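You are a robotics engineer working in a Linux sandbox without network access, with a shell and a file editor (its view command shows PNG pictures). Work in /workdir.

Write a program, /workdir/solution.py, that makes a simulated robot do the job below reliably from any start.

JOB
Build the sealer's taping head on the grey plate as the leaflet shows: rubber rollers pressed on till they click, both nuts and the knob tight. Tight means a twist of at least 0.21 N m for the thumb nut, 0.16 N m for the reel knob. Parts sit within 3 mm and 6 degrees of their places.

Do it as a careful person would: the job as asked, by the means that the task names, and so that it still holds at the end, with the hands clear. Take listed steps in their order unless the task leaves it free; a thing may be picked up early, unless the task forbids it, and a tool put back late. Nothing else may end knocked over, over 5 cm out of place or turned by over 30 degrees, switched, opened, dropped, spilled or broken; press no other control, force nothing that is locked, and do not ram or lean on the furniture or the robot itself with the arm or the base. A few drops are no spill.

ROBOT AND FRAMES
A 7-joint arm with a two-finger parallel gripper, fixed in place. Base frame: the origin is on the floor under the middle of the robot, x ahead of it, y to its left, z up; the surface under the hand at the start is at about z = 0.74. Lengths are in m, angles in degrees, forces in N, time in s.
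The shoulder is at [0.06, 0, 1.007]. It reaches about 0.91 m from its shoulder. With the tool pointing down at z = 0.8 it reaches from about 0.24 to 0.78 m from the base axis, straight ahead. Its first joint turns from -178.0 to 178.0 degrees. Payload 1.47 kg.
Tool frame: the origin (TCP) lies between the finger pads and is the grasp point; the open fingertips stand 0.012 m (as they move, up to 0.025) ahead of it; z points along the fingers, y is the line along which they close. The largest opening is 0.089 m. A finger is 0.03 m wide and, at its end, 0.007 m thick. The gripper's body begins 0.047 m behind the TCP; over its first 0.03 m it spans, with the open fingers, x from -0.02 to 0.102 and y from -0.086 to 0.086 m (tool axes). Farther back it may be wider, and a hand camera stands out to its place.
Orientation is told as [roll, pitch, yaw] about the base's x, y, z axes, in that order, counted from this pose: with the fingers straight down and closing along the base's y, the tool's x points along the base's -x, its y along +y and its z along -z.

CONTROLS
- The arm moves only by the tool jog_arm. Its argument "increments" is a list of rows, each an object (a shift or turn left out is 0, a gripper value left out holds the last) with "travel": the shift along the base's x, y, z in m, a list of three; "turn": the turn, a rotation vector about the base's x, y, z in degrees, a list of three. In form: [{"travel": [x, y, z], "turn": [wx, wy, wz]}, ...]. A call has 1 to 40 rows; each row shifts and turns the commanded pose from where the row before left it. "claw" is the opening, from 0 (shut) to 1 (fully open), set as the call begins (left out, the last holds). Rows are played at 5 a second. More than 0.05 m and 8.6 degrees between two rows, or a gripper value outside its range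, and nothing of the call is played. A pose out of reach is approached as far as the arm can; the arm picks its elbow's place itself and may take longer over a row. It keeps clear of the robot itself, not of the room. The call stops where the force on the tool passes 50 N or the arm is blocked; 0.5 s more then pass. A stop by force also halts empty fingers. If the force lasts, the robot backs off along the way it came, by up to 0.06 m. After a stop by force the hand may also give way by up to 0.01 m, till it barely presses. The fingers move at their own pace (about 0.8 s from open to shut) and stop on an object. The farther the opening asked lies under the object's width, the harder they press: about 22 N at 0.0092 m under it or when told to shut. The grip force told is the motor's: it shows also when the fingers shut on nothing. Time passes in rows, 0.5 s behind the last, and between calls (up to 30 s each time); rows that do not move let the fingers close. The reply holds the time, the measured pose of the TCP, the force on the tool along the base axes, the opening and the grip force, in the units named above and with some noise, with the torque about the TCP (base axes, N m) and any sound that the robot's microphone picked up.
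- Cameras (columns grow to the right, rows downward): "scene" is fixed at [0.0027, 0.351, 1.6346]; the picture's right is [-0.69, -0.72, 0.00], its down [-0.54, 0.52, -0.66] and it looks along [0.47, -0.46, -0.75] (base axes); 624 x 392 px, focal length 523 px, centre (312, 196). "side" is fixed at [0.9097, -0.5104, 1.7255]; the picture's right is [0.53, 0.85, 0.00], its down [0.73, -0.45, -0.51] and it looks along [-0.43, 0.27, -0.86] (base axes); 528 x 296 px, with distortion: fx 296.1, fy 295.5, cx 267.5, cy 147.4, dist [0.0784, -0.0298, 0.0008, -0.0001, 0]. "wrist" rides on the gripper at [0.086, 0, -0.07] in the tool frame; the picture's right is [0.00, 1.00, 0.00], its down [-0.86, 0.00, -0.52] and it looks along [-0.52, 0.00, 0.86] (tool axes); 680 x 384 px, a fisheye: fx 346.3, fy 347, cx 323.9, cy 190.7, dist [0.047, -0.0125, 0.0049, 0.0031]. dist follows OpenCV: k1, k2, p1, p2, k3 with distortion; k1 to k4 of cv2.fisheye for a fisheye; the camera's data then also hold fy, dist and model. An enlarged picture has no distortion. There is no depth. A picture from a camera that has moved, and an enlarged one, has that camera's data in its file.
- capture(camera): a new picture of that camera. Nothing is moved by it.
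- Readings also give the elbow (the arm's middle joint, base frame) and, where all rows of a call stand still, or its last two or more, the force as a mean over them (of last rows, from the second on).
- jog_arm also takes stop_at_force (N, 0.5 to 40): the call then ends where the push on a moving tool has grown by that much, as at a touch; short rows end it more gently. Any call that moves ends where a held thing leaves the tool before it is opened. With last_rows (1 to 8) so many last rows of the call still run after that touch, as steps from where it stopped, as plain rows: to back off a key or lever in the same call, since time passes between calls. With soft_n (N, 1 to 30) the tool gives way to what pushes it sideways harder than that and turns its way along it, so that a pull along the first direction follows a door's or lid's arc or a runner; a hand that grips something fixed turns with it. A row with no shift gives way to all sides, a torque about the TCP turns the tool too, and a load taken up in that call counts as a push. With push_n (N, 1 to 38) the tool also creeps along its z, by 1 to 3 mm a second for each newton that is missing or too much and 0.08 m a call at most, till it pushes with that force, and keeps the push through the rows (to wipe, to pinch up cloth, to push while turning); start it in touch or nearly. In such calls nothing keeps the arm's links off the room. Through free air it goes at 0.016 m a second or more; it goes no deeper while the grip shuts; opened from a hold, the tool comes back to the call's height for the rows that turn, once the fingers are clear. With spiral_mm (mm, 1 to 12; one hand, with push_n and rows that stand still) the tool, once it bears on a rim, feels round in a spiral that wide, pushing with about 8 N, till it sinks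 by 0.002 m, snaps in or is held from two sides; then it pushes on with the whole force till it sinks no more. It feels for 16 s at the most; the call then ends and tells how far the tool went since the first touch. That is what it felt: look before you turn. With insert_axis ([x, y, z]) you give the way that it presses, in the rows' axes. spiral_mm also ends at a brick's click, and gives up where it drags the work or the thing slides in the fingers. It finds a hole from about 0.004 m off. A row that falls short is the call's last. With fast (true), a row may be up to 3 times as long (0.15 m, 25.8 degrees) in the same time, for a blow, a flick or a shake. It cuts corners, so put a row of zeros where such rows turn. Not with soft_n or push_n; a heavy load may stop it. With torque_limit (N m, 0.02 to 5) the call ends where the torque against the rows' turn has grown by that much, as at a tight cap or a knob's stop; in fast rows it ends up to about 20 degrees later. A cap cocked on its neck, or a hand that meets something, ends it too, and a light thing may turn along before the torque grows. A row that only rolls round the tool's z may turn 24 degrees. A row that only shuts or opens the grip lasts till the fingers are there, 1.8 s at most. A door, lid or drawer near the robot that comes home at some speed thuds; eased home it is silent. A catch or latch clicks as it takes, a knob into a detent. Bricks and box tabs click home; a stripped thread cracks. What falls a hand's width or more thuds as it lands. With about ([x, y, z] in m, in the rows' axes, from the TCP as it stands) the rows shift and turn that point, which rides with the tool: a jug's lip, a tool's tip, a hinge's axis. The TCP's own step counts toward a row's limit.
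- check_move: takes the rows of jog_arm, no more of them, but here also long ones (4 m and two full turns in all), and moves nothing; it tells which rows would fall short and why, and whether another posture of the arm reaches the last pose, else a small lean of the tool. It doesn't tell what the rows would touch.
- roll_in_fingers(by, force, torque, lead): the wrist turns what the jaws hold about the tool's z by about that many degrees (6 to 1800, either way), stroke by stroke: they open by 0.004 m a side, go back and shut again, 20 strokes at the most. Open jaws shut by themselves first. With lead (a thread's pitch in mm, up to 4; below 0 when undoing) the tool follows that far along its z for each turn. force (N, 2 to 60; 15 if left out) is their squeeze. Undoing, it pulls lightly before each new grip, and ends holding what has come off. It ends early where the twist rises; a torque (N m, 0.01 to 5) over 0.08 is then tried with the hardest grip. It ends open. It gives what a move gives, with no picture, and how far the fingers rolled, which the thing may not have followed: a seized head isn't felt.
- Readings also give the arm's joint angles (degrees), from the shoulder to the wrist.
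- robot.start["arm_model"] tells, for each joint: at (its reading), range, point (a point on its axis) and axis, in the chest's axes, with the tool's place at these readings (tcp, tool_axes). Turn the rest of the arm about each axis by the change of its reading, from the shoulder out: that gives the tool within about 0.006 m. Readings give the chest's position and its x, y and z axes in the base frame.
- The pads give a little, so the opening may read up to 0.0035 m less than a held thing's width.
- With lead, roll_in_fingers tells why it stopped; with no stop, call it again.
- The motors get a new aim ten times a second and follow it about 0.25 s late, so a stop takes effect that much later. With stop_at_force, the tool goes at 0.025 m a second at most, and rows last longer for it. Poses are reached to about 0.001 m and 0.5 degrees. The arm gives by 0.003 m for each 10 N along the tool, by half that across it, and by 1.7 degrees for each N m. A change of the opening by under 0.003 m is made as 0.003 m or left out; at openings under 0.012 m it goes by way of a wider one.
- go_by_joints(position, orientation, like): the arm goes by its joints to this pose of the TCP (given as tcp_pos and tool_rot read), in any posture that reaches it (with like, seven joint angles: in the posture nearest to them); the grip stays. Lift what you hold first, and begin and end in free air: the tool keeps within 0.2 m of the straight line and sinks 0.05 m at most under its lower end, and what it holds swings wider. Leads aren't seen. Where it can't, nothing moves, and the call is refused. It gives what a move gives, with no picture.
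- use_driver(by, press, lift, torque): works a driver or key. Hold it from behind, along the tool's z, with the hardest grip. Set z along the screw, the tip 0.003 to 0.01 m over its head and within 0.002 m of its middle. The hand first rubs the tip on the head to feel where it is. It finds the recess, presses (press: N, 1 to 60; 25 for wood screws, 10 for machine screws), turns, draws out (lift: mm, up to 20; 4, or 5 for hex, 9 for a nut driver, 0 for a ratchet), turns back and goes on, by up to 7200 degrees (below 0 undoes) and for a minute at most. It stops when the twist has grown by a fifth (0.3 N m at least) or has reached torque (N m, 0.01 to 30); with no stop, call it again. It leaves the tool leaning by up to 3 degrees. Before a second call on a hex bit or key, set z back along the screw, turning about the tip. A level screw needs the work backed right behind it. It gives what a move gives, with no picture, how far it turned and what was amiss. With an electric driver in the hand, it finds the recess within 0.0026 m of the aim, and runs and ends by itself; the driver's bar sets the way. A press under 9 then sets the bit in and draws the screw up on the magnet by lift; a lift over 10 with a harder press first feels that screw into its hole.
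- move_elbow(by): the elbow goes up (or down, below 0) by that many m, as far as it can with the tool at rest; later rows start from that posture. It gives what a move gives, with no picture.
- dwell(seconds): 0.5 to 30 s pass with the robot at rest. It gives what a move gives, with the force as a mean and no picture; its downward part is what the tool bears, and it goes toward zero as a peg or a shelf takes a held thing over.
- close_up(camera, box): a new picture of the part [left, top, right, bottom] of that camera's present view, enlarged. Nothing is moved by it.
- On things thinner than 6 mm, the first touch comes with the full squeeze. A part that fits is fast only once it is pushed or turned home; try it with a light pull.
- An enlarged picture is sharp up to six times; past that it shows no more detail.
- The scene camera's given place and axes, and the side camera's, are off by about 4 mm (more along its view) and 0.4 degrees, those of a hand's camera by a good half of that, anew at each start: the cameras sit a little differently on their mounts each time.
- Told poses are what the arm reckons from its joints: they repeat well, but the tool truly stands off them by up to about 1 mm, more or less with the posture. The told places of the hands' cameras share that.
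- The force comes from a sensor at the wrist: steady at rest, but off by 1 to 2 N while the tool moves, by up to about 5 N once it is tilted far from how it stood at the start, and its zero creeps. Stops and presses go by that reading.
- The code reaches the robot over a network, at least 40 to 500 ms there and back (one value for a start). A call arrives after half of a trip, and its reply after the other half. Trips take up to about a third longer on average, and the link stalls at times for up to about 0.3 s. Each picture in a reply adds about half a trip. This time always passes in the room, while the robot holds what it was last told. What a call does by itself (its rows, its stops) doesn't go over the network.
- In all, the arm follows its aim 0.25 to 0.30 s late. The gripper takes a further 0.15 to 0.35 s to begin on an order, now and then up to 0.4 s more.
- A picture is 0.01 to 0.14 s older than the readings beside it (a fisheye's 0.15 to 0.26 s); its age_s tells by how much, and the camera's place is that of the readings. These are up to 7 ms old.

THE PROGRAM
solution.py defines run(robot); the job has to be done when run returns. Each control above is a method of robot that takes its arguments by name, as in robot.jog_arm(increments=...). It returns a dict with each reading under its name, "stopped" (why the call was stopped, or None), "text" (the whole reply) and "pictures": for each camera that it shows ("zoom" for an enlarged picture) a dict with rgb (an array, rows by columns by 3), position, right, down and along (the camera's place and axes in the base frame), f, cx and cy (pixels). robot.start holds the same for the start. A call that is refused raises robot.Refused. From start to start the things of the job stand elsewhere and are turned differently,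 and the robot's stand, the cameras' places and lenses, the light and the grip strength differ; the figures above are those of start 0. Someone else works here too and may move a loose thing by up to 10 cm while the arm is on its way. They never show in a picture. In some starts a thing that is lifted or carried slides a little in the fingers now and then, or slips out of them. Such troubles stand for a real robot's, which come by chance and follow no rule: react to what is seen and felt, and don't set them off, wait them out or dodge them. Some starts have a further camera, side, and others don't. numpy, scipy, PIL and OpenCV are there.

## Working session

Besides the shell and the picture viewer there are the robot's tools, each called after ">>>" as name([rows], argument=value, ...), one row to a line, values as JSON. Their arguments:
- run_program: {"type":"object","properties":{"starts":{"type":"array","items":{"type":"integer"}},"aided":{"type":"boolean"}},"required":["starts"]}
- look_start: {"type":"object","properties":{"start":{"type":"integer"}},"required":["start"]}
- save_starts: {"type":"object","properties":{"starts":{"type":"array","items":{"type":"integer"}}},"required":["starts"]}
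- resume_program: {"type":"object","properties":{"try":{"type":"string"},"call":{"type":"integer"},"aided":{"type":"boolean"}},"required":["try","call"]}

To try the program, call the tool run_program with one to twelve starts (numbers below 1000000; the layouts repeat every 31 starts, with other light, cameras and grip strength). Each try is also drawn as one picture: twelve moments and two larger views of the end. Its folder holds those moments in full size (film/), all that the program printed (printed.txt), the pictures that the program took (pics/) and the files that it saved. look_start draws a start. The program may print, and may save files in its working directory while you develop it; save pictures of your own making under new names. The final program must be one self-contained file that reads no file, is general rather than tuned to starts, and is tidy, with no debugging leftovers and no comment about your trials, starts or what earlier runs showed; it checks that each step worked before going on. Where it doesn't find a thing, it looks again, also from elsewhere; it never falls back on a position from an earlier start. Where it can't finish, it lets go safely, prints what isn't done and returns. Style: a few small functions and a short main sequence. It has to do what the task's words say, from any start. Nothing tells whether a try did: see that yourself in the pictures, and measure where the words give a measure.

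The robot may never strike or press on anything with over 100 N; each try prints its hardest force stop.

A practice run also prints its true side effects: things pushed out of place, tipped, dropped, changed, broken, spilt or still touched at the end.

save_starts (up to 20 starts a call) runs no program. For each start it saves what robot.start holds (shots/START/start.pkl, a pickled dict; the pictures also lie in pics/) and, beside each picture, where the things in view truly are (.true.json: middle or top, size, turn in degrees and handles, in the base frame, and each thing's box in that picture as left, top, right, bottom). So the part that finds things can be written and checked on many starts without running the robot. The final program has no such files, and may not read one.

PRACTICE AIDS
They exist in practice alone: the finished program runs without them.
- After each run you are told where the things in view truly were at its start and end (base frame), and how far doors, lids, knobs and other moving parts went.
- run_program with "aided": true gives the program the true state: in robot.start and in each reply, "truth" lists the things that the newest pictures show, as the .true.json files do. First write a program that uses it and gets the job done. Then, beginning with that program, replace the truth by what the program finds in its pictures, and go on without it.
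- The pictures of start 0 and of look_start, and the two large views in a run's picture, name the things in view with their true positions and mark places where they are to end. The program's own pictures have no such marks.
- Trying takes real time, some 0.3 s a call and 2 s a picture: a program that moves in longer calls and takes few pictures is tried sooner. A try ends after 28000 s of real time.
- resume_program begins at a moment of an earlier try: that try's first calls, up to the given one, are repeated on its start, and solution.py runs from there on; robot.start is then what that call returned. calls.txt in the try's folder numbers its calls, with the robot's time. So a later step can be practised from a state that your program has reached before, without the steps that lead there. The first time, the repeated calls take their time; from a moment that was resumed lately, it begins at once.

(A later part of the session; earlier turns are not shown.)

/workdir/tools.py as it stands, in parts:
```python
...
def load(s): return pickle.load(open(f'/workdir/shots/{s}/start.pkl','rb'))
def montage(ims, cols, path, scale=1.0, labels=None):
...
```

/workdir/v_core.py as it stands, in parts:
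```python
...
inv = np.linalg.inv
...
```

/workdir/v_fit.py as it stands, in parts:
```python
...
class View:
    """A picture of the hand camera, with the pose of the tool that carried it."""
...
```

```bash
cd /workdir
cat > m_arm.py <<'E'


# ---------------------------------------------------------------- moving the arm

SHOULDER = np.array([0.06, 0, 1.007])
UPPER_ARM, FOREARM, FOREARM_KINK, WRIST_OFFSET, TOOL_LENGTH = 0.2977, 0.3512, 12.75, 0.076, 0.247
WIDEST = 0.089
DOWN = pose(turn=(0, 180, 0))


def rotation_of(T):
    return Rotation.from_matrix(T[:3, :3]).as_rotvec(degrees=True)


def to_polar(tool):
    """Bearing, radius, height, lean (two angles) and twist; at twist 0 the camera is on the far side."""
    x, y, z = tool[:3, 3] - [*SHOULDER[:2], 0]
    bearing = np.degrees(np.arctan2(y, x))
    turn = pose(turn=(0, 0, -bearing - 180)) @ tool @ DOWN
    lean = np.array([-turn[1, 2], turn[0, 2], 0])
    lean *= np.degrees(np.arccos(np.clip(turn[2, 2], -1, 1))) / (np.linalg.norm(lean) + 1e-12)
    return np.array([bearing, np.hypot(x, y), z, *lean[:2], rotation_of(pose(turn=-lean) @ turn)[2]])


def from_polar(bearing, radius, height, lean_x, lean_y, twist):
    return (pose([*SHOULDER[:2], height], (0, 0, bearing)) @ pose((radius, 0, 0), (0, 0, 180))
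            @ pose(turn=(lean_x, lean_y, 0)) @ pose(turn=(0, 0, twist)) @ DOWN)


def arm_state(tool):
    """With the elbow up: the shoulder-to-wrist distance and the angles of the last three joints."""
    axis = tool[:3, 2]
    flange = wrist = tool[:3, 3] - TOOL_LENGTH * axis - SHOULDER
    for _ in range(4):
        stretch, level = np.linalg.norm(wrist), np.hypot(*wrist[:2])
        bend = np.arccos(np.clip((FOREARM ** 2 + stretch ** 2 - UPPER_ARM ** 2) / (2 * FOREARM * stretch), -1, 1))
        slope = np.arctan2(wrist[2], level) - bend - np.radians(FOREARM_KINK)
        forearm = np.array([*(np.cos(slope) * wrist[:2] / level), np.sin(slope)])
        offset = forearm - (forearm @ axis) * axis
        offset /= np.linalg.norm(offset) + 1e-9
        wrist = flange - WRIST_OFFSET * offset
    sideways = np.array([-wrist[1], wrist[0], 0]) / level
    roll = np.arctan2(axis @ sideways, axis @ np.cross(forearm, -sideways))
    spin = np.arctan2(-offset @ tool[:3, 1], offset @ tool[:3, 0])
    return np.linalg.norm(wrist), *np.degrees([roll, np.arccos(forearm @ axis), spin])


class Hand:
    """The arm, gripper and hand camera, commanded by absolute poses."""

    def __init__(self, robot):
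        self.robot, self.reading = robot, robot.start
        self.lens = robot.start['pictures']['wrist']
        self.told_mount = self.mount = inv(self.pose) @ camera_pose(self.lens)
        self.aim = self.pose

    @property
    def pose(self):
        T = np.eye(4)
        T[:3, :3] = Rotation.from_euler('xyz', self.reading['tool_rot'], degrees=True).as_matrix()
        T[:3, 3] = self.reading['tcp_pos']
        return T @ DOWN

    @property
    def opening(self):
        return self.reading['gripper_width']

    def path(self, goal):
        """Poses from the present aim to the goal, round the shoulder and within the last joint's range."""
        start, end = to_polar(self.aim), to_polar(goal)
        start[5] += 360 * round((-self.reading['joint angles'][6] - start[5]) / 360)
        poses = [from_polar(*p) for p in np.linspace(start, end, 21)]
        size = max(max(np.linalg.norm(b[:3, 3] - a[:3, 3]) / 0.04, np.linalg.norm(rotation_of(b @ inv(a))) / 8)
                   for a, b in zip(poses, poses[1:]))
        return [from_polar(*p) for p in np.linspace(start, end, int(20 * size) + 2)[1:]]

    def follow(self, poses, **options):
        """Play the poses as rows; returns why the robot stopped early, or None."""
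        for first in range(0, len(poses), 40):
            batch = poses[first:first + 40]
            rows = [{'travel': (b[:3, 3] - a[:3, 3]).tolist(), 'turn': rotation_of(b @ inv(a)).tolist()}
                    for a, b in zip([self.aim] + batch, batch)]
            self.reading, self.aim = self.robot.jog_arm(increments=rows, **options), batch[-1]
            if self.reading['stopped']:
                self.aim = self.pose
                return self.reading['stopped']
        return None

    def move(self, goal, **options):
        return self.follow(self.path(goal) + [goal], **options)

    def view(self, picture):
        return View(picture, camera_pose(picture) @ inv(self.told_mount), self.opening)

    def look(self):
        return self.view(self.robot.capture(camera='wrist')['pictures']['wrist'])


def camera_pose(picture):
    T = np.eye(4)
    T[:3, :3] = Rotation.from_matrix(np.transpose([picture[k] for k in ('right', 'down', 'along')])).as_matrix()
    T[:3, 3] = picture['position']
    return T
E
cat v_core.py v_fit.py m_arm.py > solution.py; cat >> solution.py <<'E'
import pickle
def run(robot):
    h=Hand(robot); log=[]; f=open('log.txt','w')
    for az in range(-68,100,17):
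        g=from_polar(az,.56,1.07,20,0,90)
        h.move(g); v=h.look(); log.append((v.data,v.tool,h.opening))
        print(np.round(arm_state(g),2),h.reading['joint angles'],(h.pose-g)[:3,3].round(4),v.data['along'],v.data['position'],file=f)
    pickle.dump((h.mount,log),open('log.pkl','wb')); f.close()
E
python3 - <<'E'
exec(open('solution.py').read())
np.set_printoptions(precision=3,suppress=True)
for lx in (20,-20):
    g=from_polar(10,.56,1.07,lx,0,90); print(to_polar(g),np.array(arm_state(g)),g[:3,:3]@[-.52,0,.86],g[:3,3]+g[:3,:3]@[.086,0,-.07])
E
```

```text
[10.    0.56  1.07 20.   -0.   90.  ] [  0.575 -19.81   86.666 -79.824] [ 0.136 -0.771 -0.63 ] [0.593 0.2   1.106]
[ 10.     0.56   1.07 -20.     0.    90.  ] [   0.575   19.81    86.666 -100.176] [ 0.034 -0.192 -0.986] [0.602 0.153 1.165]
```

```bash
cd /workdir && ls -la && cat v_core.py v_fit.py
```

```text
total 84
drwxr-xr-x  7 agent agent  4096 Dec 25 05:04 .
drwxr-xr-x 22 root  root   4096 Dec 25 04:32 ..
-rw-r--r--  1 agent agent  3229 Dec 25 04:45 base.py
-rw-r--r--  1 agent agent  2503 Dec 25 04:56 dims.py
-rw-r--r--  1 agent agent  1095 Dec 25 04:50 geo.py
-rw-r--r--  1 agent agent  4528 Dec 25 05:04 m_arm.py
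drwxr-xr-x  2 agent agent  4096 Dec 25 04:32 pics
drwxr-xr-x 25 agent agent  4096 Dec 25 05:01 runs
drwxr-xr-x 42 agent agent  4096 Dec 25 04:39 shots
-rw-r--r--  1 agent agent 12612 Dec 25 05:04 solution.py
drwxr-xr-x  3 agent agent  4096 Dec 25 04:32 start0
drwxr-xr-x  2 agent agent  4096 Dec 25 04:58 tmp
-rw-r--r--  1 agent agent   735 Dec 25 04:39 tools.py
-rw-r--r--  1 agent agent  3504 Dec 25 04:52 v_core.py
-rw-r--r--  1 agent agent  4160 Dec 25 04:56 v_fit.py
import numpy as np
import cv2
from collections import namedtuple
from scipy.spatial.transform import Rotation

MM = 0.001
Solid = namedtuple('Solid', 'kind x y a b z0 z1')


def cyl(x, y, radius, z0, z1, kind='cyl'):
    return Solid(kind, *(MM * np.array([x, y, radius, radius, z0, z1])))


def hole(x, y, radius, z0, z1):
    return cyl(x, y, radius, z0, z1, 'hole')


def box(x0, x1, y0, y1, z0, z1):
    return Solid('box', *(MM * np.array([(x0 + x1) / 2, (y0 + y1) / 2, abs(x1 - x0) / 2, abs(y1 - y0) / 2, z0, z1])))


def pose(shift=(0, 0, 0), turn=(0, 0, 0)):
    """A 4x4 pose from a shift (m) and a rotation vector (degrees)."""
    T = np.eye(4)
    T[:3, :3] = Rotation.from_rotvec(np.array(turn, float), degrees=True).as_matrix()
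    T[:3, 3] = shift
    return T


inv = np.linalg.inv


def apply(T, points):
    return np.asarray(points) @ T[:3, :3].T + T[:3, 3]


def hidden(points, eye, solids, margin=-0.3 * MM):
    """Which points have one of the solids between them and the eye."""
    ray = eye - points + 1e-9
    result = np.zeros(len(points), bool)
    for s in solids:
        if s.kind == 'hole':
            continue
        start = points - [s.x, s.y, (s.z0 + s.z1) / 2]
        half = np.array([s.a, s.b, (s.z1 - s.z0) / 2]) + margin
        ends = np.array([(-half - start) / ray, (half - start) / ray])
        enter, leave = ends.min(0).max(1), ends.max(0).min(1)
        if s.kind == 'cyl':
            speed = (ray[:, :2] ** 2).sum(1)
            middle = -(start[:, :2] * ray[:, :2]).sum(1) / speed
            square = middle ** 2 - ((start[:, :2] ** 2).sum(1) - half[0] ** 2) / speed
            chord = np.sqrt(np.maximum(square, 0))
            enter, leave = np.maximum(enter, middle - chord), np.minimum(leave, middle + chord)
        result |= np.maximum(enter, 0) < np.minimum(leave, 1)
    return result


def line(a, b, step):
    a, b = np.array(a), np.array(b)
    length = np.linalg.norm(b - a)
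    t = np.linspace(0, 1, int(length / step + 0.437) + 2)[1:-1, None]
    return np.hstack([a + t * (b - a), 0 * t + (b - a) / length])


def circle(s, z, step):
    t = np.linspace(0, 2 * np.pi, max(12, int(2 * np.pi * s.a / step)), endpoint=False)
    return np.column_stack([s.x + s.a * np.cos(t), s.y + s.a * np.sin(t), z + 0 * t, -np.sin(t), np.cos(t), 0 * t])


def all_edges(solids, eye, step):
    found = []
    for s in solids:
        if s.kind == 'box':
            corners = [(s.x + i * s.a, s.y + j * s.b) for i, j in ((-1, -1), (1, -1), (1, 1), (-1, 1))]
            for a, b in zip(corners, corners[1:] + corners[:1]):
                found += [line((*a, z), (*b, z), step) for z in (s.z0, s.z1)]
                found.append(line((*a, s.z0), (*a, s.z1), step))
            continue
        found += [circle(s, z, step / 2 if s.kind == 'hole' else step) for z in (s.z0, s.z1)]
        distance = np.hypot(eye[0] - s.x, eye[1] - s.y)
        if s.kind == 'cyl' and distance > 1.5 * s.a:
            for side in (-1, 1):
                t = np.arctan2(eye[1] - s.y, eye[0] - s.x) + side * np.arccos(s.a / distance)
                rim = (s.x + s.a * np.cos(t), s.y + s.a * np.sin(t))
                found.append(line((*rim, s.z0), (*rim, s.z1), step))
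    return np.vstack(found)


def edges(solids, eye, step):
    """Points and tangents of the edges and outlines that the eye sees, in the solids' own frame."""
    found = all_edges(solids, eye, step)
    found = found[~hidden(found[:, :3], eye, solids)]
    return found[:, :3], found[:, 3:]


def finger_reach(opening):
    """How far the fingertips stand ahead of the TCP at this opening."""
    return float(np.interp(opening, [0, 0.02, 0.04, 0.06, 0.075, 0.089], [0.025, 0.0248, 0.0234, 0.0202, 0.0166, 0.012]))


def finger_solids(opening):
    """The fingers and their links in the tool frame."""
    gap, tip = opening / 2 / MM, finger_reach(opening) / MM
    steps = [(15.5, 0, 7, -40, 0), (11, 0, 14, -40, -17), (16, 1, 25, -60, -36), (16, 10, 42, -75, -48)]
    return [box(-wide, wide, side * (gap + inner), side * (gap + outer), tip + back, tip + front)
            for wide, inner, outer, back, front in steps for side in (-1, 1)]


class View:
    """A picture of the hand camera, with the pose of the tool that carried it."""

    def __init__(self, picture, tool, opening):
        self.data, self.tool, self.fingers = picture, tool, finger_solids(opening)
        self.rgb = cv2.GaussianBlur(picture['rgb'].astype(np.float32), (0, 0), 0.8)
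        self.slopes = np.dstack([cv2.Scharr(self.rgb, -1, *d, scale=1 / 32) for d in ((1, 0), (0, 1))])

    def inside(self, pixels, border=3):
        return ((pixels > border) & (pixels < np.array(self.rgb.shape[1::-1]) - 1 - border)).all(-1)


def project(data, points):
    """Pixels of points given in the camera frame."""
    depth, off_axis = np.maximum(points[..., 2], 1e-3), np.hypot(points[..., 0], points[..., 1]) + 1e-9
    scale = 1 / depth
    if data.get('model') == 'fisheye':
        angle = np.arctan2(off_axis, depth)
        scale = angle * np.polyval([*data['dist'][::-1], 1], angle ** 2) / off_axis
    return points[..., :2] * scale[..., None] * [data['f'], data.get('fy', data['f'])] + [data['cx'], data['cy']]


def sample(image, pixels):
    pixels = pixels.astype(np.float32)
    return np.dstack([cv2.remap(image[..., i:i + 3], pixels, None, cv2.INTER_LINEAR)
                      for i in range(0, image.shape[2], 3)])


Matches = namedtuple('Matches', 'points normals pixels weights metres')


def match_edges(view, mount, solids, place, reach, step, others=()):
    """For the model's visible edge points, the best picture edge within reach along each normal."""
    to_camera = inv(view.tool @ mount) @ place
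    eye = inv(to_camera)[:3, 3]
    points, tangents = edges(solids, eye, step)
    pixels = project(view.data, apply(to_camera, points))
    keep = view.inside(pixels) & ~hidden(points, eye, others, MM)
    keep &= ~hidden(apply(mount @ to_camera, points), mount[:3, 3], view.fingers, 0.7 * MM)
    if not keep.any():
        return None
    points, pixels = points[keep], pixels[keep]
    along = project(view.data, apply(to_camera, points + 1e-4 * tangents[keep])) - pixels
    along /= np.linalg.norm(along, axis=1, keepdims=True) + 1e-9
    normals = along[:, ::-1] * [1, -1]
    metres = np.linalg.norm(points - eye, axis=1) / view.data['f']
    span = max(reach / np.median(metres), 2)
    offsets = np.arange(-int(span) - 1, int(span) + 2)
    track = pixels[:, None] + offsets[:, None] * normals[:, None]
    slopes = sum(sample(view.slopes, track + k * along[:, None]) for k in (-2, 0, 2)) / 3
    across, sideways = (np.linalg.norm(slopes[..., :3] * d[:, :1, None] + slopes[..., 3:] * d[:, 1:, None], axis=2)
                        for d in (normals, along))
    middle = across[:, 1:-1]
    peaks = (middle >= across[:, :-2]) & (middle > across[:, 2:]) & view.inside(track[:, 1:-1], 1)
    strength = np.maximum(across - 2.5 * sideways - 1, 0)[:, 1:-1] * peaks
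    best = (np.sqrt(strength) * np.exp(-(offsets[1:-1] / span) ** 2)).argmax(1)
    rows = np.arange(len(points))
    a, b, c = (across[rows, best + k] for k in range(3))
    shift = offsets[best + 1] + np.clip((a - c) / (2 * (a + c - 2 * b) - 1e-6), -0.5, 0.5)
    weights = strength[rows, best] / (strength[rows, best] + 6)
    return Matches(points, normals, pixels + shift[:, None] * normals, weights, metres)


def misses(view, mount, place, found):
    """How far (m) each matched edge lies from the model's."""
    pixels = project(view.data, apply(inv(view.tool @ mount) @ place, found.points))
    return ((pixels - found.pixels) * found.normals).sum(1) * found.metres
```

```bash
cd /workdir && cat m_arm.py && cat tools.py geo.py && cat dims.py && tail -40 solution.py
```

```text
# ---------------------------------------------------------------- moving the arm

SHOULDER = np.array([0.06, 0, 1.007])
UPPER_ARM, FOREARM, FOREARM_KINK, WRIST_OFFSET, TOOL_LENGTH = 0.2977, 0.3512, 12.75, 0.076, 0.247
WIDEST = 0.089
DOWN = pose(turn=(0, 180, 0))


def rotation_of(T):
    return Rotation.from_matrix(T[:3, :3]).as_rotvec(degrees=True)


def to_polar(tool):
    """Bearing, radius, height, lean (two angles) and twist; at twist 0 the camera is on the far side."""
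    x, y, z = tool[:3, 3] - [*SHOULDER[:2], 0]
    bearing = np.degrees(np.arctan2(y, x))
    turn = pose(turn=(0, 0, -bearing - 180)) @ tool @ DOWN
    lean = np.array([-turn[1, 2], turn[0, 2], 0])
    lean *= np.degrees(np.arccos(np.clip(turn[2, 2], -1, 1))) / (np.linalg.norm(lean) + 1e-12)
    return np.array([bearing, np.hypot(x, y), z, *lean[:2], rotation_of(pose(turn=-lean) @ turn)[2]])


def from_polar(bearing, radius, height, lean_x, lean_y, twist):
    return (pose([*SHOULDER[:2], height], (0, 0, bearing)) @ pose((radius, 0, 0), (0, 0, 180))
            @ pose(turn=(lean_x, lean_y, 0)) @ pose(turn=(0, 0, twist)) @ DOWN)


def arm_state(tool):
    """With the elbow up: the shoulder-to-wrist distance and the angles of the last three joints."""
    axis = tool[:3, 2]
    flange = wrist = tool[:3, 3] - TOOL_LENGTH * axis - SHOULDER
    for _ in range(4):
        stretch, level = np.linalg.norm(wrist), np.hypot(*wrist[:2])
        bend = np.arccos(np.clip((FOREARM ** 2 + stretch ** 2 - UPPER_ARM ** 2) / (2 * FOREARM * stretch), -1, 1))
        slope = np.arctan2(wrist[2], level) - bend - np.radians(FOREARM_KINK)
        forearm = np.array([*(np.cos(slope) * wrist[:2] / level), np.sin(slope)])
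        offset = forearm - (forearm @ axis) * axis
        offset /= np.linalg.norm(offset) + 1e-9
        wrist = flange - WRIST_OFFSET * offset
    sideways = np.array([-wrist[1], wrist[0], 0]) / level
    roll = np.arctan2(axis @ sideways, axis @ np.cross(forearm, -sideways))
    spin = np.arctan2(-offset @ tool[:3, 1], offset @ tool[:3, 0])
    return np.linalg.norm(wrist), *np.degrees([roll, np.arccos(forearm @ axis), spin])


class Hand:
    """The arm, gripper and hand camera, commanded by absolute poses."""

    def __init__(self, robot):
        self.robot, self.reading = robot, robot.start
        self.lens = robot.start['pictures']['wrist']
        self.told_mount = self.mount = inv(self.pose) @ camera_pose(self.lens)
        self.aim = self.pose

    @property
    def pose(self):
        T = np.eye(4)
        T[:3, :3] = Rotation.from_euler('xyz', self.reading['tool_rot'], degrees=True).as_matrix()
        T[:3, 3] = self.reading['tcp_pos']
        return T @ DOWN

    @property
    def opening(self):
        return self.reading['gripper_width']

    def path(self, goal):
        """Poses from the present aim to the goal, round the shoulder and within the last joint's range."""
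        start, end = to_polar(self.aim), to_polar(goal)
        start[5] += 360 * round((-self.reading['joint angles'][6] - start[5]) / 360)
        poses = [from_polar(*p) for p in np.linspace(start, end, 21)]
        size = max(max(np.linalg.norm(b[:3, 3] - a[:3, 3]) / 0.04, np.linalg.norm(rotation_of(b @ inv(a))) / 8)
                   for a, b in zip(poses, poses[1:]))
        return [from_polar(*p) for p in np.linspace(start, end, int(20 * size) + 2)[1:]]

    def follow(self, poses, **options):
        """Play the poses as rows; returns why the robot stopped early, or None."""
        for first in range(0, len(poses), 40):
            batch = poses[first:first + 40]
            rows = [{'travel': (b[:3, 3] - a[:3, 3]).tolist(), 'turn': rotation_of(b @ inv(a)).tolist()}
                    for a, b in zip([self.aim] + batch, batch)]
            self.reading, self.aim = self.robot.jog_arm(increments=rows, **options), batch[-1]
            if self.reading['stopped']:
                self.aim = self.pose
                return self.reading['stopped']
        return None

    def move(self, goal, **options):
        return self.follow(self.path(goal) + [goal], **options)

    def view(self, picture):
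        return View(picture, camera_pose(picture) @ inv(self.told_mount), self.opening)

    def look(self):
        return self.view(self.robot.capture(camera='wrist')['pictures']['wrist'])


def camera_pose(picture):
    T = np.eye(4)
    T[:3, :3] = Rotation.from_matrix(np.transpose([picture[k] for k in ('right', 'down', 'along')])).as_matrix()
    T[:3, 3] = picture['position']
    return T
import pickle, numpy as np, cv2, json, glob, os
def load(s): return pickle.load(open(f'/workdir/shots/{s}/start.pkl','rb'))
def montage(ims, cols, path, scale=1.0, labels=None):
    h=max(i.shape[0] for i in ims); w=max(i.shape[1] for i in ims)
    rows=(len(ims)+cols-1)//cols
    M=np.zeros((rows*h,cols*w,3),np.uint8)
    for k,i in enumerate(ims):
        i=np.ascontiguousarray(i).copy()
        if labels: cv2.putText(i,str(labels[k]),(5,22),0,0.7,(255,0,255),2)
        M[k//cols*h:k//cols*h+i.shape[0],k%cols*w:k%cols*w+i.shape[1]]=i
    if scale!=1: M=cv2.resize(M,None,fx=scale,fy=scale,interpolation=cv2.INTER_AREA if scale<1 else cv2.INTER_CUBIC)
    cv2.imwrite(path,M[...,::-1])
def rd(p): return cv2.imread(p)[...,::-1]
from tools import *
from scipy.optimize import least_squares
from scipy.spatial.transform import Rotation as Ro
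np.set_printoptions(precision=4,suppress=True,linewidth=170)
def rect(pic,c,yaw,z,half,res,d=np.zeros(6)):
    n=[int(2*h/res) for h in half]
    u,v=np.meshgrid(np.arange(n[0])*res-half[0],half[1]-np.arange(n[1])*res)
    a=np.radians(yaw); P=np.stack([c[0]+u*np.cos(a)-v*np.sin(a),c[1]+u*np.sin(a)+v*np.cos(a),u*0+z],-1)
    uv=proj(pic,P,d).astype(np.float32)
    return cv2.remap(pic['rgb'],uv[...,0],uv[...,1],cv2.INTER_LINEAR)
def proj(pic,P,d=np.zeros(6)):
    A=np.array([pic['right'],pic['down'],pic['along']]).T
    q=((P-pic['position'])@A-d[:3])@Ro.from_rotvec(d[3:]).as_matrix()
    return np.stack([pic['cx']+pic['f']*q[...,0]/q[...,2],pic['cy']+pic['f']*q[...,1]/q[...,2]],-1)
def grid(im,half,res,step=.01):
    im=im.copy()
    for k in range(-30,31):
        x=int(round((k*step+half[0])/res)); y=int(round((half[1]-k*step)/res))
        cv2.line(im,(x,0),(x,8 if k%5 else 2000),(255,0,255),1); cv2.line(im,(0,y),(8 if k%5 else 2000,y),(255,0,255),1)
    return im
from geo import *
exec(open('v_core.py').read()+open('v_fit.py').read())
def T_(R,p):
    T=np.eye(4); T[:3,:3]=R; T[:3,3]=p; return T
def campose(pic): return T_(np.array([pic['right'],pic['down'],pic['along']]).T,pic['position'])
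def ortho(T):
    u,s,v=np.linalg.svd(T[:3,:3]); T=T.copy(); T[:3,:3]=u@v; return T
def mkviews(L):
    M0=ortho(np.mean([inv(T_(l['R'],l['p']))@campose(l['pic']) for l in L if l['tag']!='grip'],0))
    return M0,[View(l['pic'],ortho(campose(l['pic']))@inv(M0),l['w']) for l in L]
def draw(v,mount,solids,place,step=.001):
    im=v.data['rgb'].copy(); tc=inv(v.tool@mount)@place
    p,_=edges(solids,inv(tc)[:3,3],step); p=p[~hidden(apply(mount@tc,p),mount[:3,3],v.fingers,.0007)]
    for u in project(v.data,apply(tc,p)):
        if v.inside(u): cv2.circle(im,(int(u[0]*8),int(u[1]*8)),7,(255,0,255),-1,cv2.LINE_AA,3)
    return im
def fitdims(views,M0,model,p0,place,sig,csig=0,reaches=(3,3,2,1.5,1,.7,.5,.5),step=.001,psig=1.5):
    names=list(p0); n=len(names); x=np.zeros(n+12); p0v=np.array([p0[k] for k in names],float)
    sg=np.r_[np.ones(n)*psig,sig,np.array([3,3,3,.3,.3,.3])*csig]+1e-6
    def un(x): return model(**dict(zip(names,p0v+x[:n]))),pose(x[n:n+3]*MM)@place@pose(turn=x[n+3:n+6]),M0@pose(x[n+6:n+9]*MM,x[n+9:])
    for r in reaches:
        S,P,M=un(x); J=[];E=[];W=[]
        for v in views:
            m=match_edges(v,M,S,P,r*MM,step)
            if m is None: continue
            eye=(inv(P)@v.tool@M)[:3,3]; A=all_edges(S,eye,step)[:,:3]
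            from scipy.spatial import cKDTree
            idx=cKDTree(A).query(m.points)[1]
            e=misses(v,M,P,m)/MM; j=[]
            for k in range(len(x)):
                d=x.copy(); d[k]+=1e-5; S2,P2,M2=un(d); B=all_edges(S2,eye,step)[:,:3] if k<n else A
                if len(B)!=len(A): d[k]-=2e-5; S2,P2,M2=un(d); B=all_edges(S2,eye,step)[:,:3]
                j.append((misses(v,M2,P2,m._replace(points=B[idx]))/MM-e)/(d[k]-x[k]))
            J.append(np.array(j).T);E.append(e);W.append(m.weights)
        J=np.vstack(J);E=np.concatenate(E);W=np.concatenate(W); dx=np.zeros(len(x))
        for it in range(8):
            w=W/(1+((E+J@dx)/(r/3))**2)**2/.5**2
            dx=-np.linalg.solve(J.T@(J*w[:,None])+np.diag(sg**-2),J.T@(w*E)+x/sg**2)
        x+=dx
    S,P,M=un(x)
    print({k:round(float(a),2) for k,a in zip(names,p0v+x[:n])}); print('  pos',P[:3,3],'yaw',round(np.degrees(np.arctan2(P[1,0],P[0,0])),2),'cam',x[n+6:],'med',np.median(abs(E[W>.3])).round(3))
    return S,P,M
        poses = [from_polar(*p) for p in np.linspace(start, end, 21)]
        size = max(max(np.linalg.norm(b[:3, 3] - a[:3, 3]) / 0.04, np.linalg.norm(rotation_of(b @ inv(a))) / 8)
                   for a, b in zip(poses, poses[1:]))
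        return [from_polar(*p) for p in np.linspace(start, end, int(20 * size) + 2)[1:]]

    def follow(self, poses, **options):
        """Play the poses as rows; returns why the robot stopped early, or None."""
        for first in range(0, len(poses), 40):
            batch = poses[first:first + 40]
            rows = [{'travel': (b[:3, 3] - a[:3, 3]).tolist(), 'turn': rotation_of(b @ inv(a)).tolist()}
                    for a, b in zip([self.aim] + batch, batch)]
            self.reading, self.aim = self.robot.jog_arm(increments=rows, **options), batch[-1]
            if self.reading['stopped']:
                self.aim = self.pose
                return self.reading['stopped']
        return None

    def move(self, goal, **options):
        return self.follow(self.path(goal) + [goal], **options)

    def view(self, picture):
        return View(picture, camera_pose(picture) @ inv(self.told_mount), self.opening)

    def look(self):
        return self.view(self.robot.capture(camera='wrist')['pictures']['wrist'])


def camera_pose(picture):
    T = np.eye(4)
    T[:3, :3] = Rotation.from_matrix(np.transpose([picture[k] for k in ('right', 'down', 'along')])).as_matrix()
    T[:3, 3] = picture['position']
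    return T
import pickle
def run(robot):
    h=Hand(robot); log=[]; f=open('log.txt','w')
    for az in range(-68,100,17):
        g=from_polar(az,.56,1.07,20,0,90)
        h.move(g); v=h.look(); log.append((v.data,v.tool,h.opening))
        print(np.round(arm_state(g),2),h.reading['joint angles'],(h.pose-g)[:3,3].round(4),v.data['along'],v.data['position'],file=f)
    pickle.dump((h.mount,log),open('log.pkl','wb')); f.close()
```

View /workdir/start0/pics/000_scene.png

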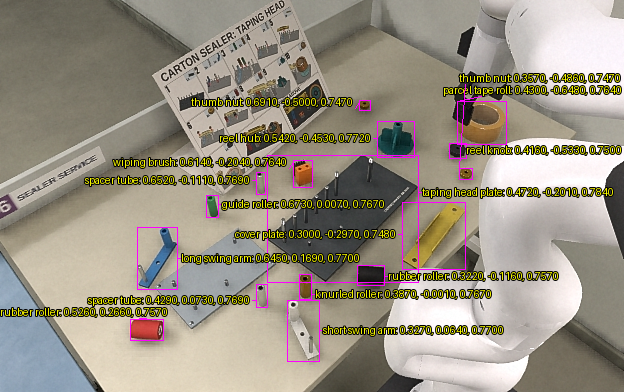

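```bash
cd /workdir && cat > t_survey.py <<'E'
import pickle
def run(robot):
    h=Hand(robot); log=[]; f=open('log.txt','w')
    for az in range(-68,100,17):
        g=from_polar(az,.56,1.07,-20,0,90)
        h.move(g); v=h.look(); log.append((v.data,v.tool,h.opening))
        print(np.round(arm_state(g),2),h.reading['joint angles'],(h.pose-g)[:3,3].round(4),v.data['along'],v.data['position'],file=f)
    pickle.dump((h.mount,log),open('log.pkl','wb')); f.close()
E
cat v_core.py v_fit.py m_arm.py t_survey.py > solution.py; cat shots/5/pics/000_scene.true.json | head -c 1500; python3 -c "
import pickle; s=pickle.load(open('shots/5/start.pkl','rb')); print(s.keys()); print(s['text'])"
```

```text
{"time_s": 0.0, "things": [{"name": "taping head plate", "centre": [0.555, 0.32, 0.784], "size": [0.33, 0.16, 0.088], "yaw": -44.0, "tilt": 0, "foot_top_z": [0.74, 0.828], "box": [263, 149, 352, 245]}, {"name": "long swing arm", "centre": [0.292, 0.406, 0.77], "size": [0.114, 0.022, 0.06], "yaw": -32.0, "tilt": 0, "foot_top_z": [0.74, 0.8], "box": [329, 241, 340, 295]}, {"name": "short swing arm", "centre": [0.179, 0.39, 0.77], "size": [0.096, 0.022, 0.06], "yaw": -24.0, "tilt": 0, "foot_top_z": [0.74, 0.8], "box": [359, 274, 378, 325]}, {"name": "knurled roller", "centre": [0.569, 0.483, 0.767], "size": [0.022, 0.022, 0.055], "yaw": -178.0, "tilt": 0, "foot_top_z": [0.74, 0.795], "box": [247, 197, 257, 219]}, {"name": "guide roller", "centre": [0.199, 0.615, 0.767], "size": [0.019, 0.019, 0.055], "yaw": 14.0, "tilt": 0, "foot_top_z": [0.74, 0.795], "box": [263, 322, 274, 347]}, {"name": "spacer tube", "centre": [0.608, 0.457, 0.769], "size": [0.016, 0.016, 0.058], "yaw": 145.0, "tilt": 0, "foot_top_z": [0.74, 0.798], "box": [251, 185, 259, 206]}, {"name": "spacer tube", "centre":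 [0.34, 0.337, 0.769], "size": [0.016, 0.016, 0.058], "yaw": 26.0, "tilt": 0, "foot_top_z": [0.74, 0.798], "box": [346, 231, 353, 254]}, {"name": "wiping brush", "centre": [0.282, 0.325, 0.764], "size": [0.034, 0.034, 0.048], "yaw": -52.0, "tilt": 0, "foot_top_z": [0.74, 0.788], "box": [357, 244, 377, 270]}, {"name": "cover plate", "centre": [0.462, 0.166, 0.748], "size": [0.198, 0.04, 0.016], "yaw":dict_keys(['stopped', 'text', 'clock', 'tcp_pos', 'tool_rot', 'force', 'torque', 'gripper_width', 'grip_force', 'joint angles', 'elbow', 'chest position', 'chest axes', 'pictures', 'arm_model'])
clock: 0.0
tcp_pos: [0.3845, 0.1215, 1.087]
tool_rot: [0.0, 0.0, 0.1]
force: [0.0, 0.0, 0.0]
torque: [0.0, 0.0, 0.0]
gripper_width: 0.0889
grip_force: 0.0
joint angles: [71.7, -34.4, -36.7, 120.8, -19.7, 88.1, -139.3]
elbow: [0.0491, -0.1341, 1.273]
chest position: [-0.0001, 0.0, 1.007]
chest axes: [[1.0, 0.0004, 0.0], [-0.0004, 1.0, 0.0], [0.0, 0.0, 1.0]]
```

>>> run_program(starts=[5])

```text
start 5: the program ran to its end; ended at 23 s after 20 calls; force stops 0; side effects: none; picture: runs/010_start5/film.png
truly, at the start (base frame, m): taping head plate middle [0.555, 0.32, 0.784], turned -44.0 degrees; long swing arm middle [0.292, 0.406, 0.77], turned -32.0 degrees; short swing arm middle [0.179, 0.39, 0.77], turned -24.0 degrees; knurled roller middle [0.569, 0.483, 0.767], turned -178.0 degrees; guide roller middle [0.199, 0.615, 0.767], turned 14.0 degrees; spacer tube middle [0.608, 0.457, 0.769], turned 145.0 degrees; spacer tube middle [0.34, 0.337, 0.769], turned 26.0 degrees; wiping brush middle [0.282, 0.325, 0.764], turned -52.0 degrees; cover plate middle [0.462, 0.166, 0.748], turned -9.0 degrees; reel hub middle [0.727, 0.108, 0.772], turned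 -173.0 degrees; parcel tape roll middle [0.928, 0.115, 0.764], turned -55.0 degrees; rubber roller middle [0.209, 0.504, 0.757], turned 103.0 degrees; rubber roller middle [0.361, 0.63, 0.765], turned -80.0 degrees; thumb nut middle [0.813, -0.025, 0.747], turned 80.0 degrees; thumb nut middle [0.621, -0.041, 0.747], turned 58.0 degrees; reel knob middle [0.89, -0.047, 0.75], turned -147.0 degrees
truly, at the end (base frame, m): taping head plate middle [0.555, 0.32, 0.784], turned -44.0 degrees; long swing arm middle [0.292, 0.406, 0.77], turned -32.0 degrees; short swing arm middle [0.179, 0.39, 0.77], turned -24.0 degrees; knurled roller middle [0.569, 0.483, 0.767], turned -178.0 degrees; guide roller middle [0.199, 0.615, 0.767], turned 14.0 degrees; spacer tube middle [0.608, 0.457, 0.769], turned 145.0 degrees; spacer tube middle [0.34, 0.337, 0.769], turned 26.0 degrees; wiping brush middle [0.282, 0.325, 0.764], turned -52.0 degrees; cover plate middle [0.462, 0.166, 0.748], turned -9.0 degrees; reel hub middle [0.727, 0.108, 0.772], turned -173.0 degrees; parcel tape roll middle [0.928, 0.115, 0.764], turned -55.0 degrees; rubber roller middle [0.209, 0.504, 0.757], turned 103.0 degrees; rubber roller middle [0.361, 0.63, 0.765], turned -80.0 degrees; thumb nut middle [0.813, -0.025, 0.747], turned 80.0 degrees; thumb nut middle [0.621, -0.041, 0.747], turned 58.0 degrees; reel knob middle [0.89, -0.047, 0.75], turned -147.0 degrees
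```

```bash
cd /workdir && cat runs/010_start5/log.txt; python3 -c "
from tools import *
M,L=pickle.load(open('runs/010_start5/log.pkl','rb'))
montage([l[0]['rgb'] for l in L],3,'tmp/a.png',0.9)
print(L[0][0].keys())"
```

```text
[   0.57   19.81   86.67 -100.18] [57.9, -30.4, -115.8, 79.1, -7.1, 84.2, -83.3] [-0.0006 -0.0002  0.0009] [-0.1777 -0.0751 -0.9812] [ 0.3219 -0.499   1.1666]
[   0.57   19.81   86.67 -100.18] [73.3, -32.7, -111.9, 78.8, -10.1, 84.9, -81.3] [0.0001 0.0004 0.0006] [-0.1493 -0.1197 -0.9816] [ 0.4564 -0.4004  1.1668]
[   0.57   19.81   86.67 -100.18] [89.4, -34.4, -109.1, 78.5, -12.8, 85.5, -79.7] [-0.0003  0.0003  0.0008] [-0.1132 -0.1617 -0.9803] [ 0.5565 -0.2669  1.1664]
[   0.57   19.81   86.67 -100.18] [105.4, -36.3, -106.3, 78.3, -15.1, 86.0, -78.2] [-0.0004  0.0002  0.0009] [-0.0613 -0.185  -0.9808] [ 0.6125 -0.1105  1.1668]
[   0.57   19.81   86.67 -100.18] [122.1, -37.0, -105.4, 78.4, -15.9, 86.0, -77.7] [-0.0004  0.0001  0.0005] [-0.0046 -0.194  -0.981 ] [0.6206 0.0555 1.1661]
[   0.57   19.81   86.67 -100.18] [138.4, -38.4, -103.3, 78.3, -17.9, 86.5, -76.6] [-0.0006 -0.      0.0009] [ 0.0549 -0.1885 -0.9805] [0.5792 0.2167 1.1664]
[   0.57   19.81   86.67 -100.18] [155.0, -39.6, -101.7, 78.3, -19.3, 86.8, -75.5] [-0.0008  0.0002  0.0013] [ 0.1051 -0.1631 -0.981 ] [0.4927 0.3592 1.167 ]
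[   0.57   19.81   86.67 -100.18] [171.9, -40.6, -100.5, 78.1, -20.5, 87.1, -74.9] [-0.0004  0.0003  0.0011] [ 0.1479 -0.1241 -0.9812] [0.3688 0.4703 1.1669]
[   0.57   19.81   86.67 -100.18] [175.2, -49.5, -89.5, 78.9, -31.4, 89.9, -68.3] [ 0.0959 -0.0528  0.0006] [ 0.1625 -0.1017 -0.9815] [0.3203 0.4956 1.1662]
[   0.57   19.81   86.67 -100.18] [175.3, -47.0, -90.7, 81.1, -28.5, 88.2, -69.9] [ 0.2377 -0.0865 -0.0003] [ 0.166  -0.0928 -0.9817] [0.2987 0.4989 1.1658]
dict_keys(['position', 'right', 'down', 'along', 'f', 'cx', 'cy', 'fy', 'dist', 'model', 'age_s', 'rgb'])
```

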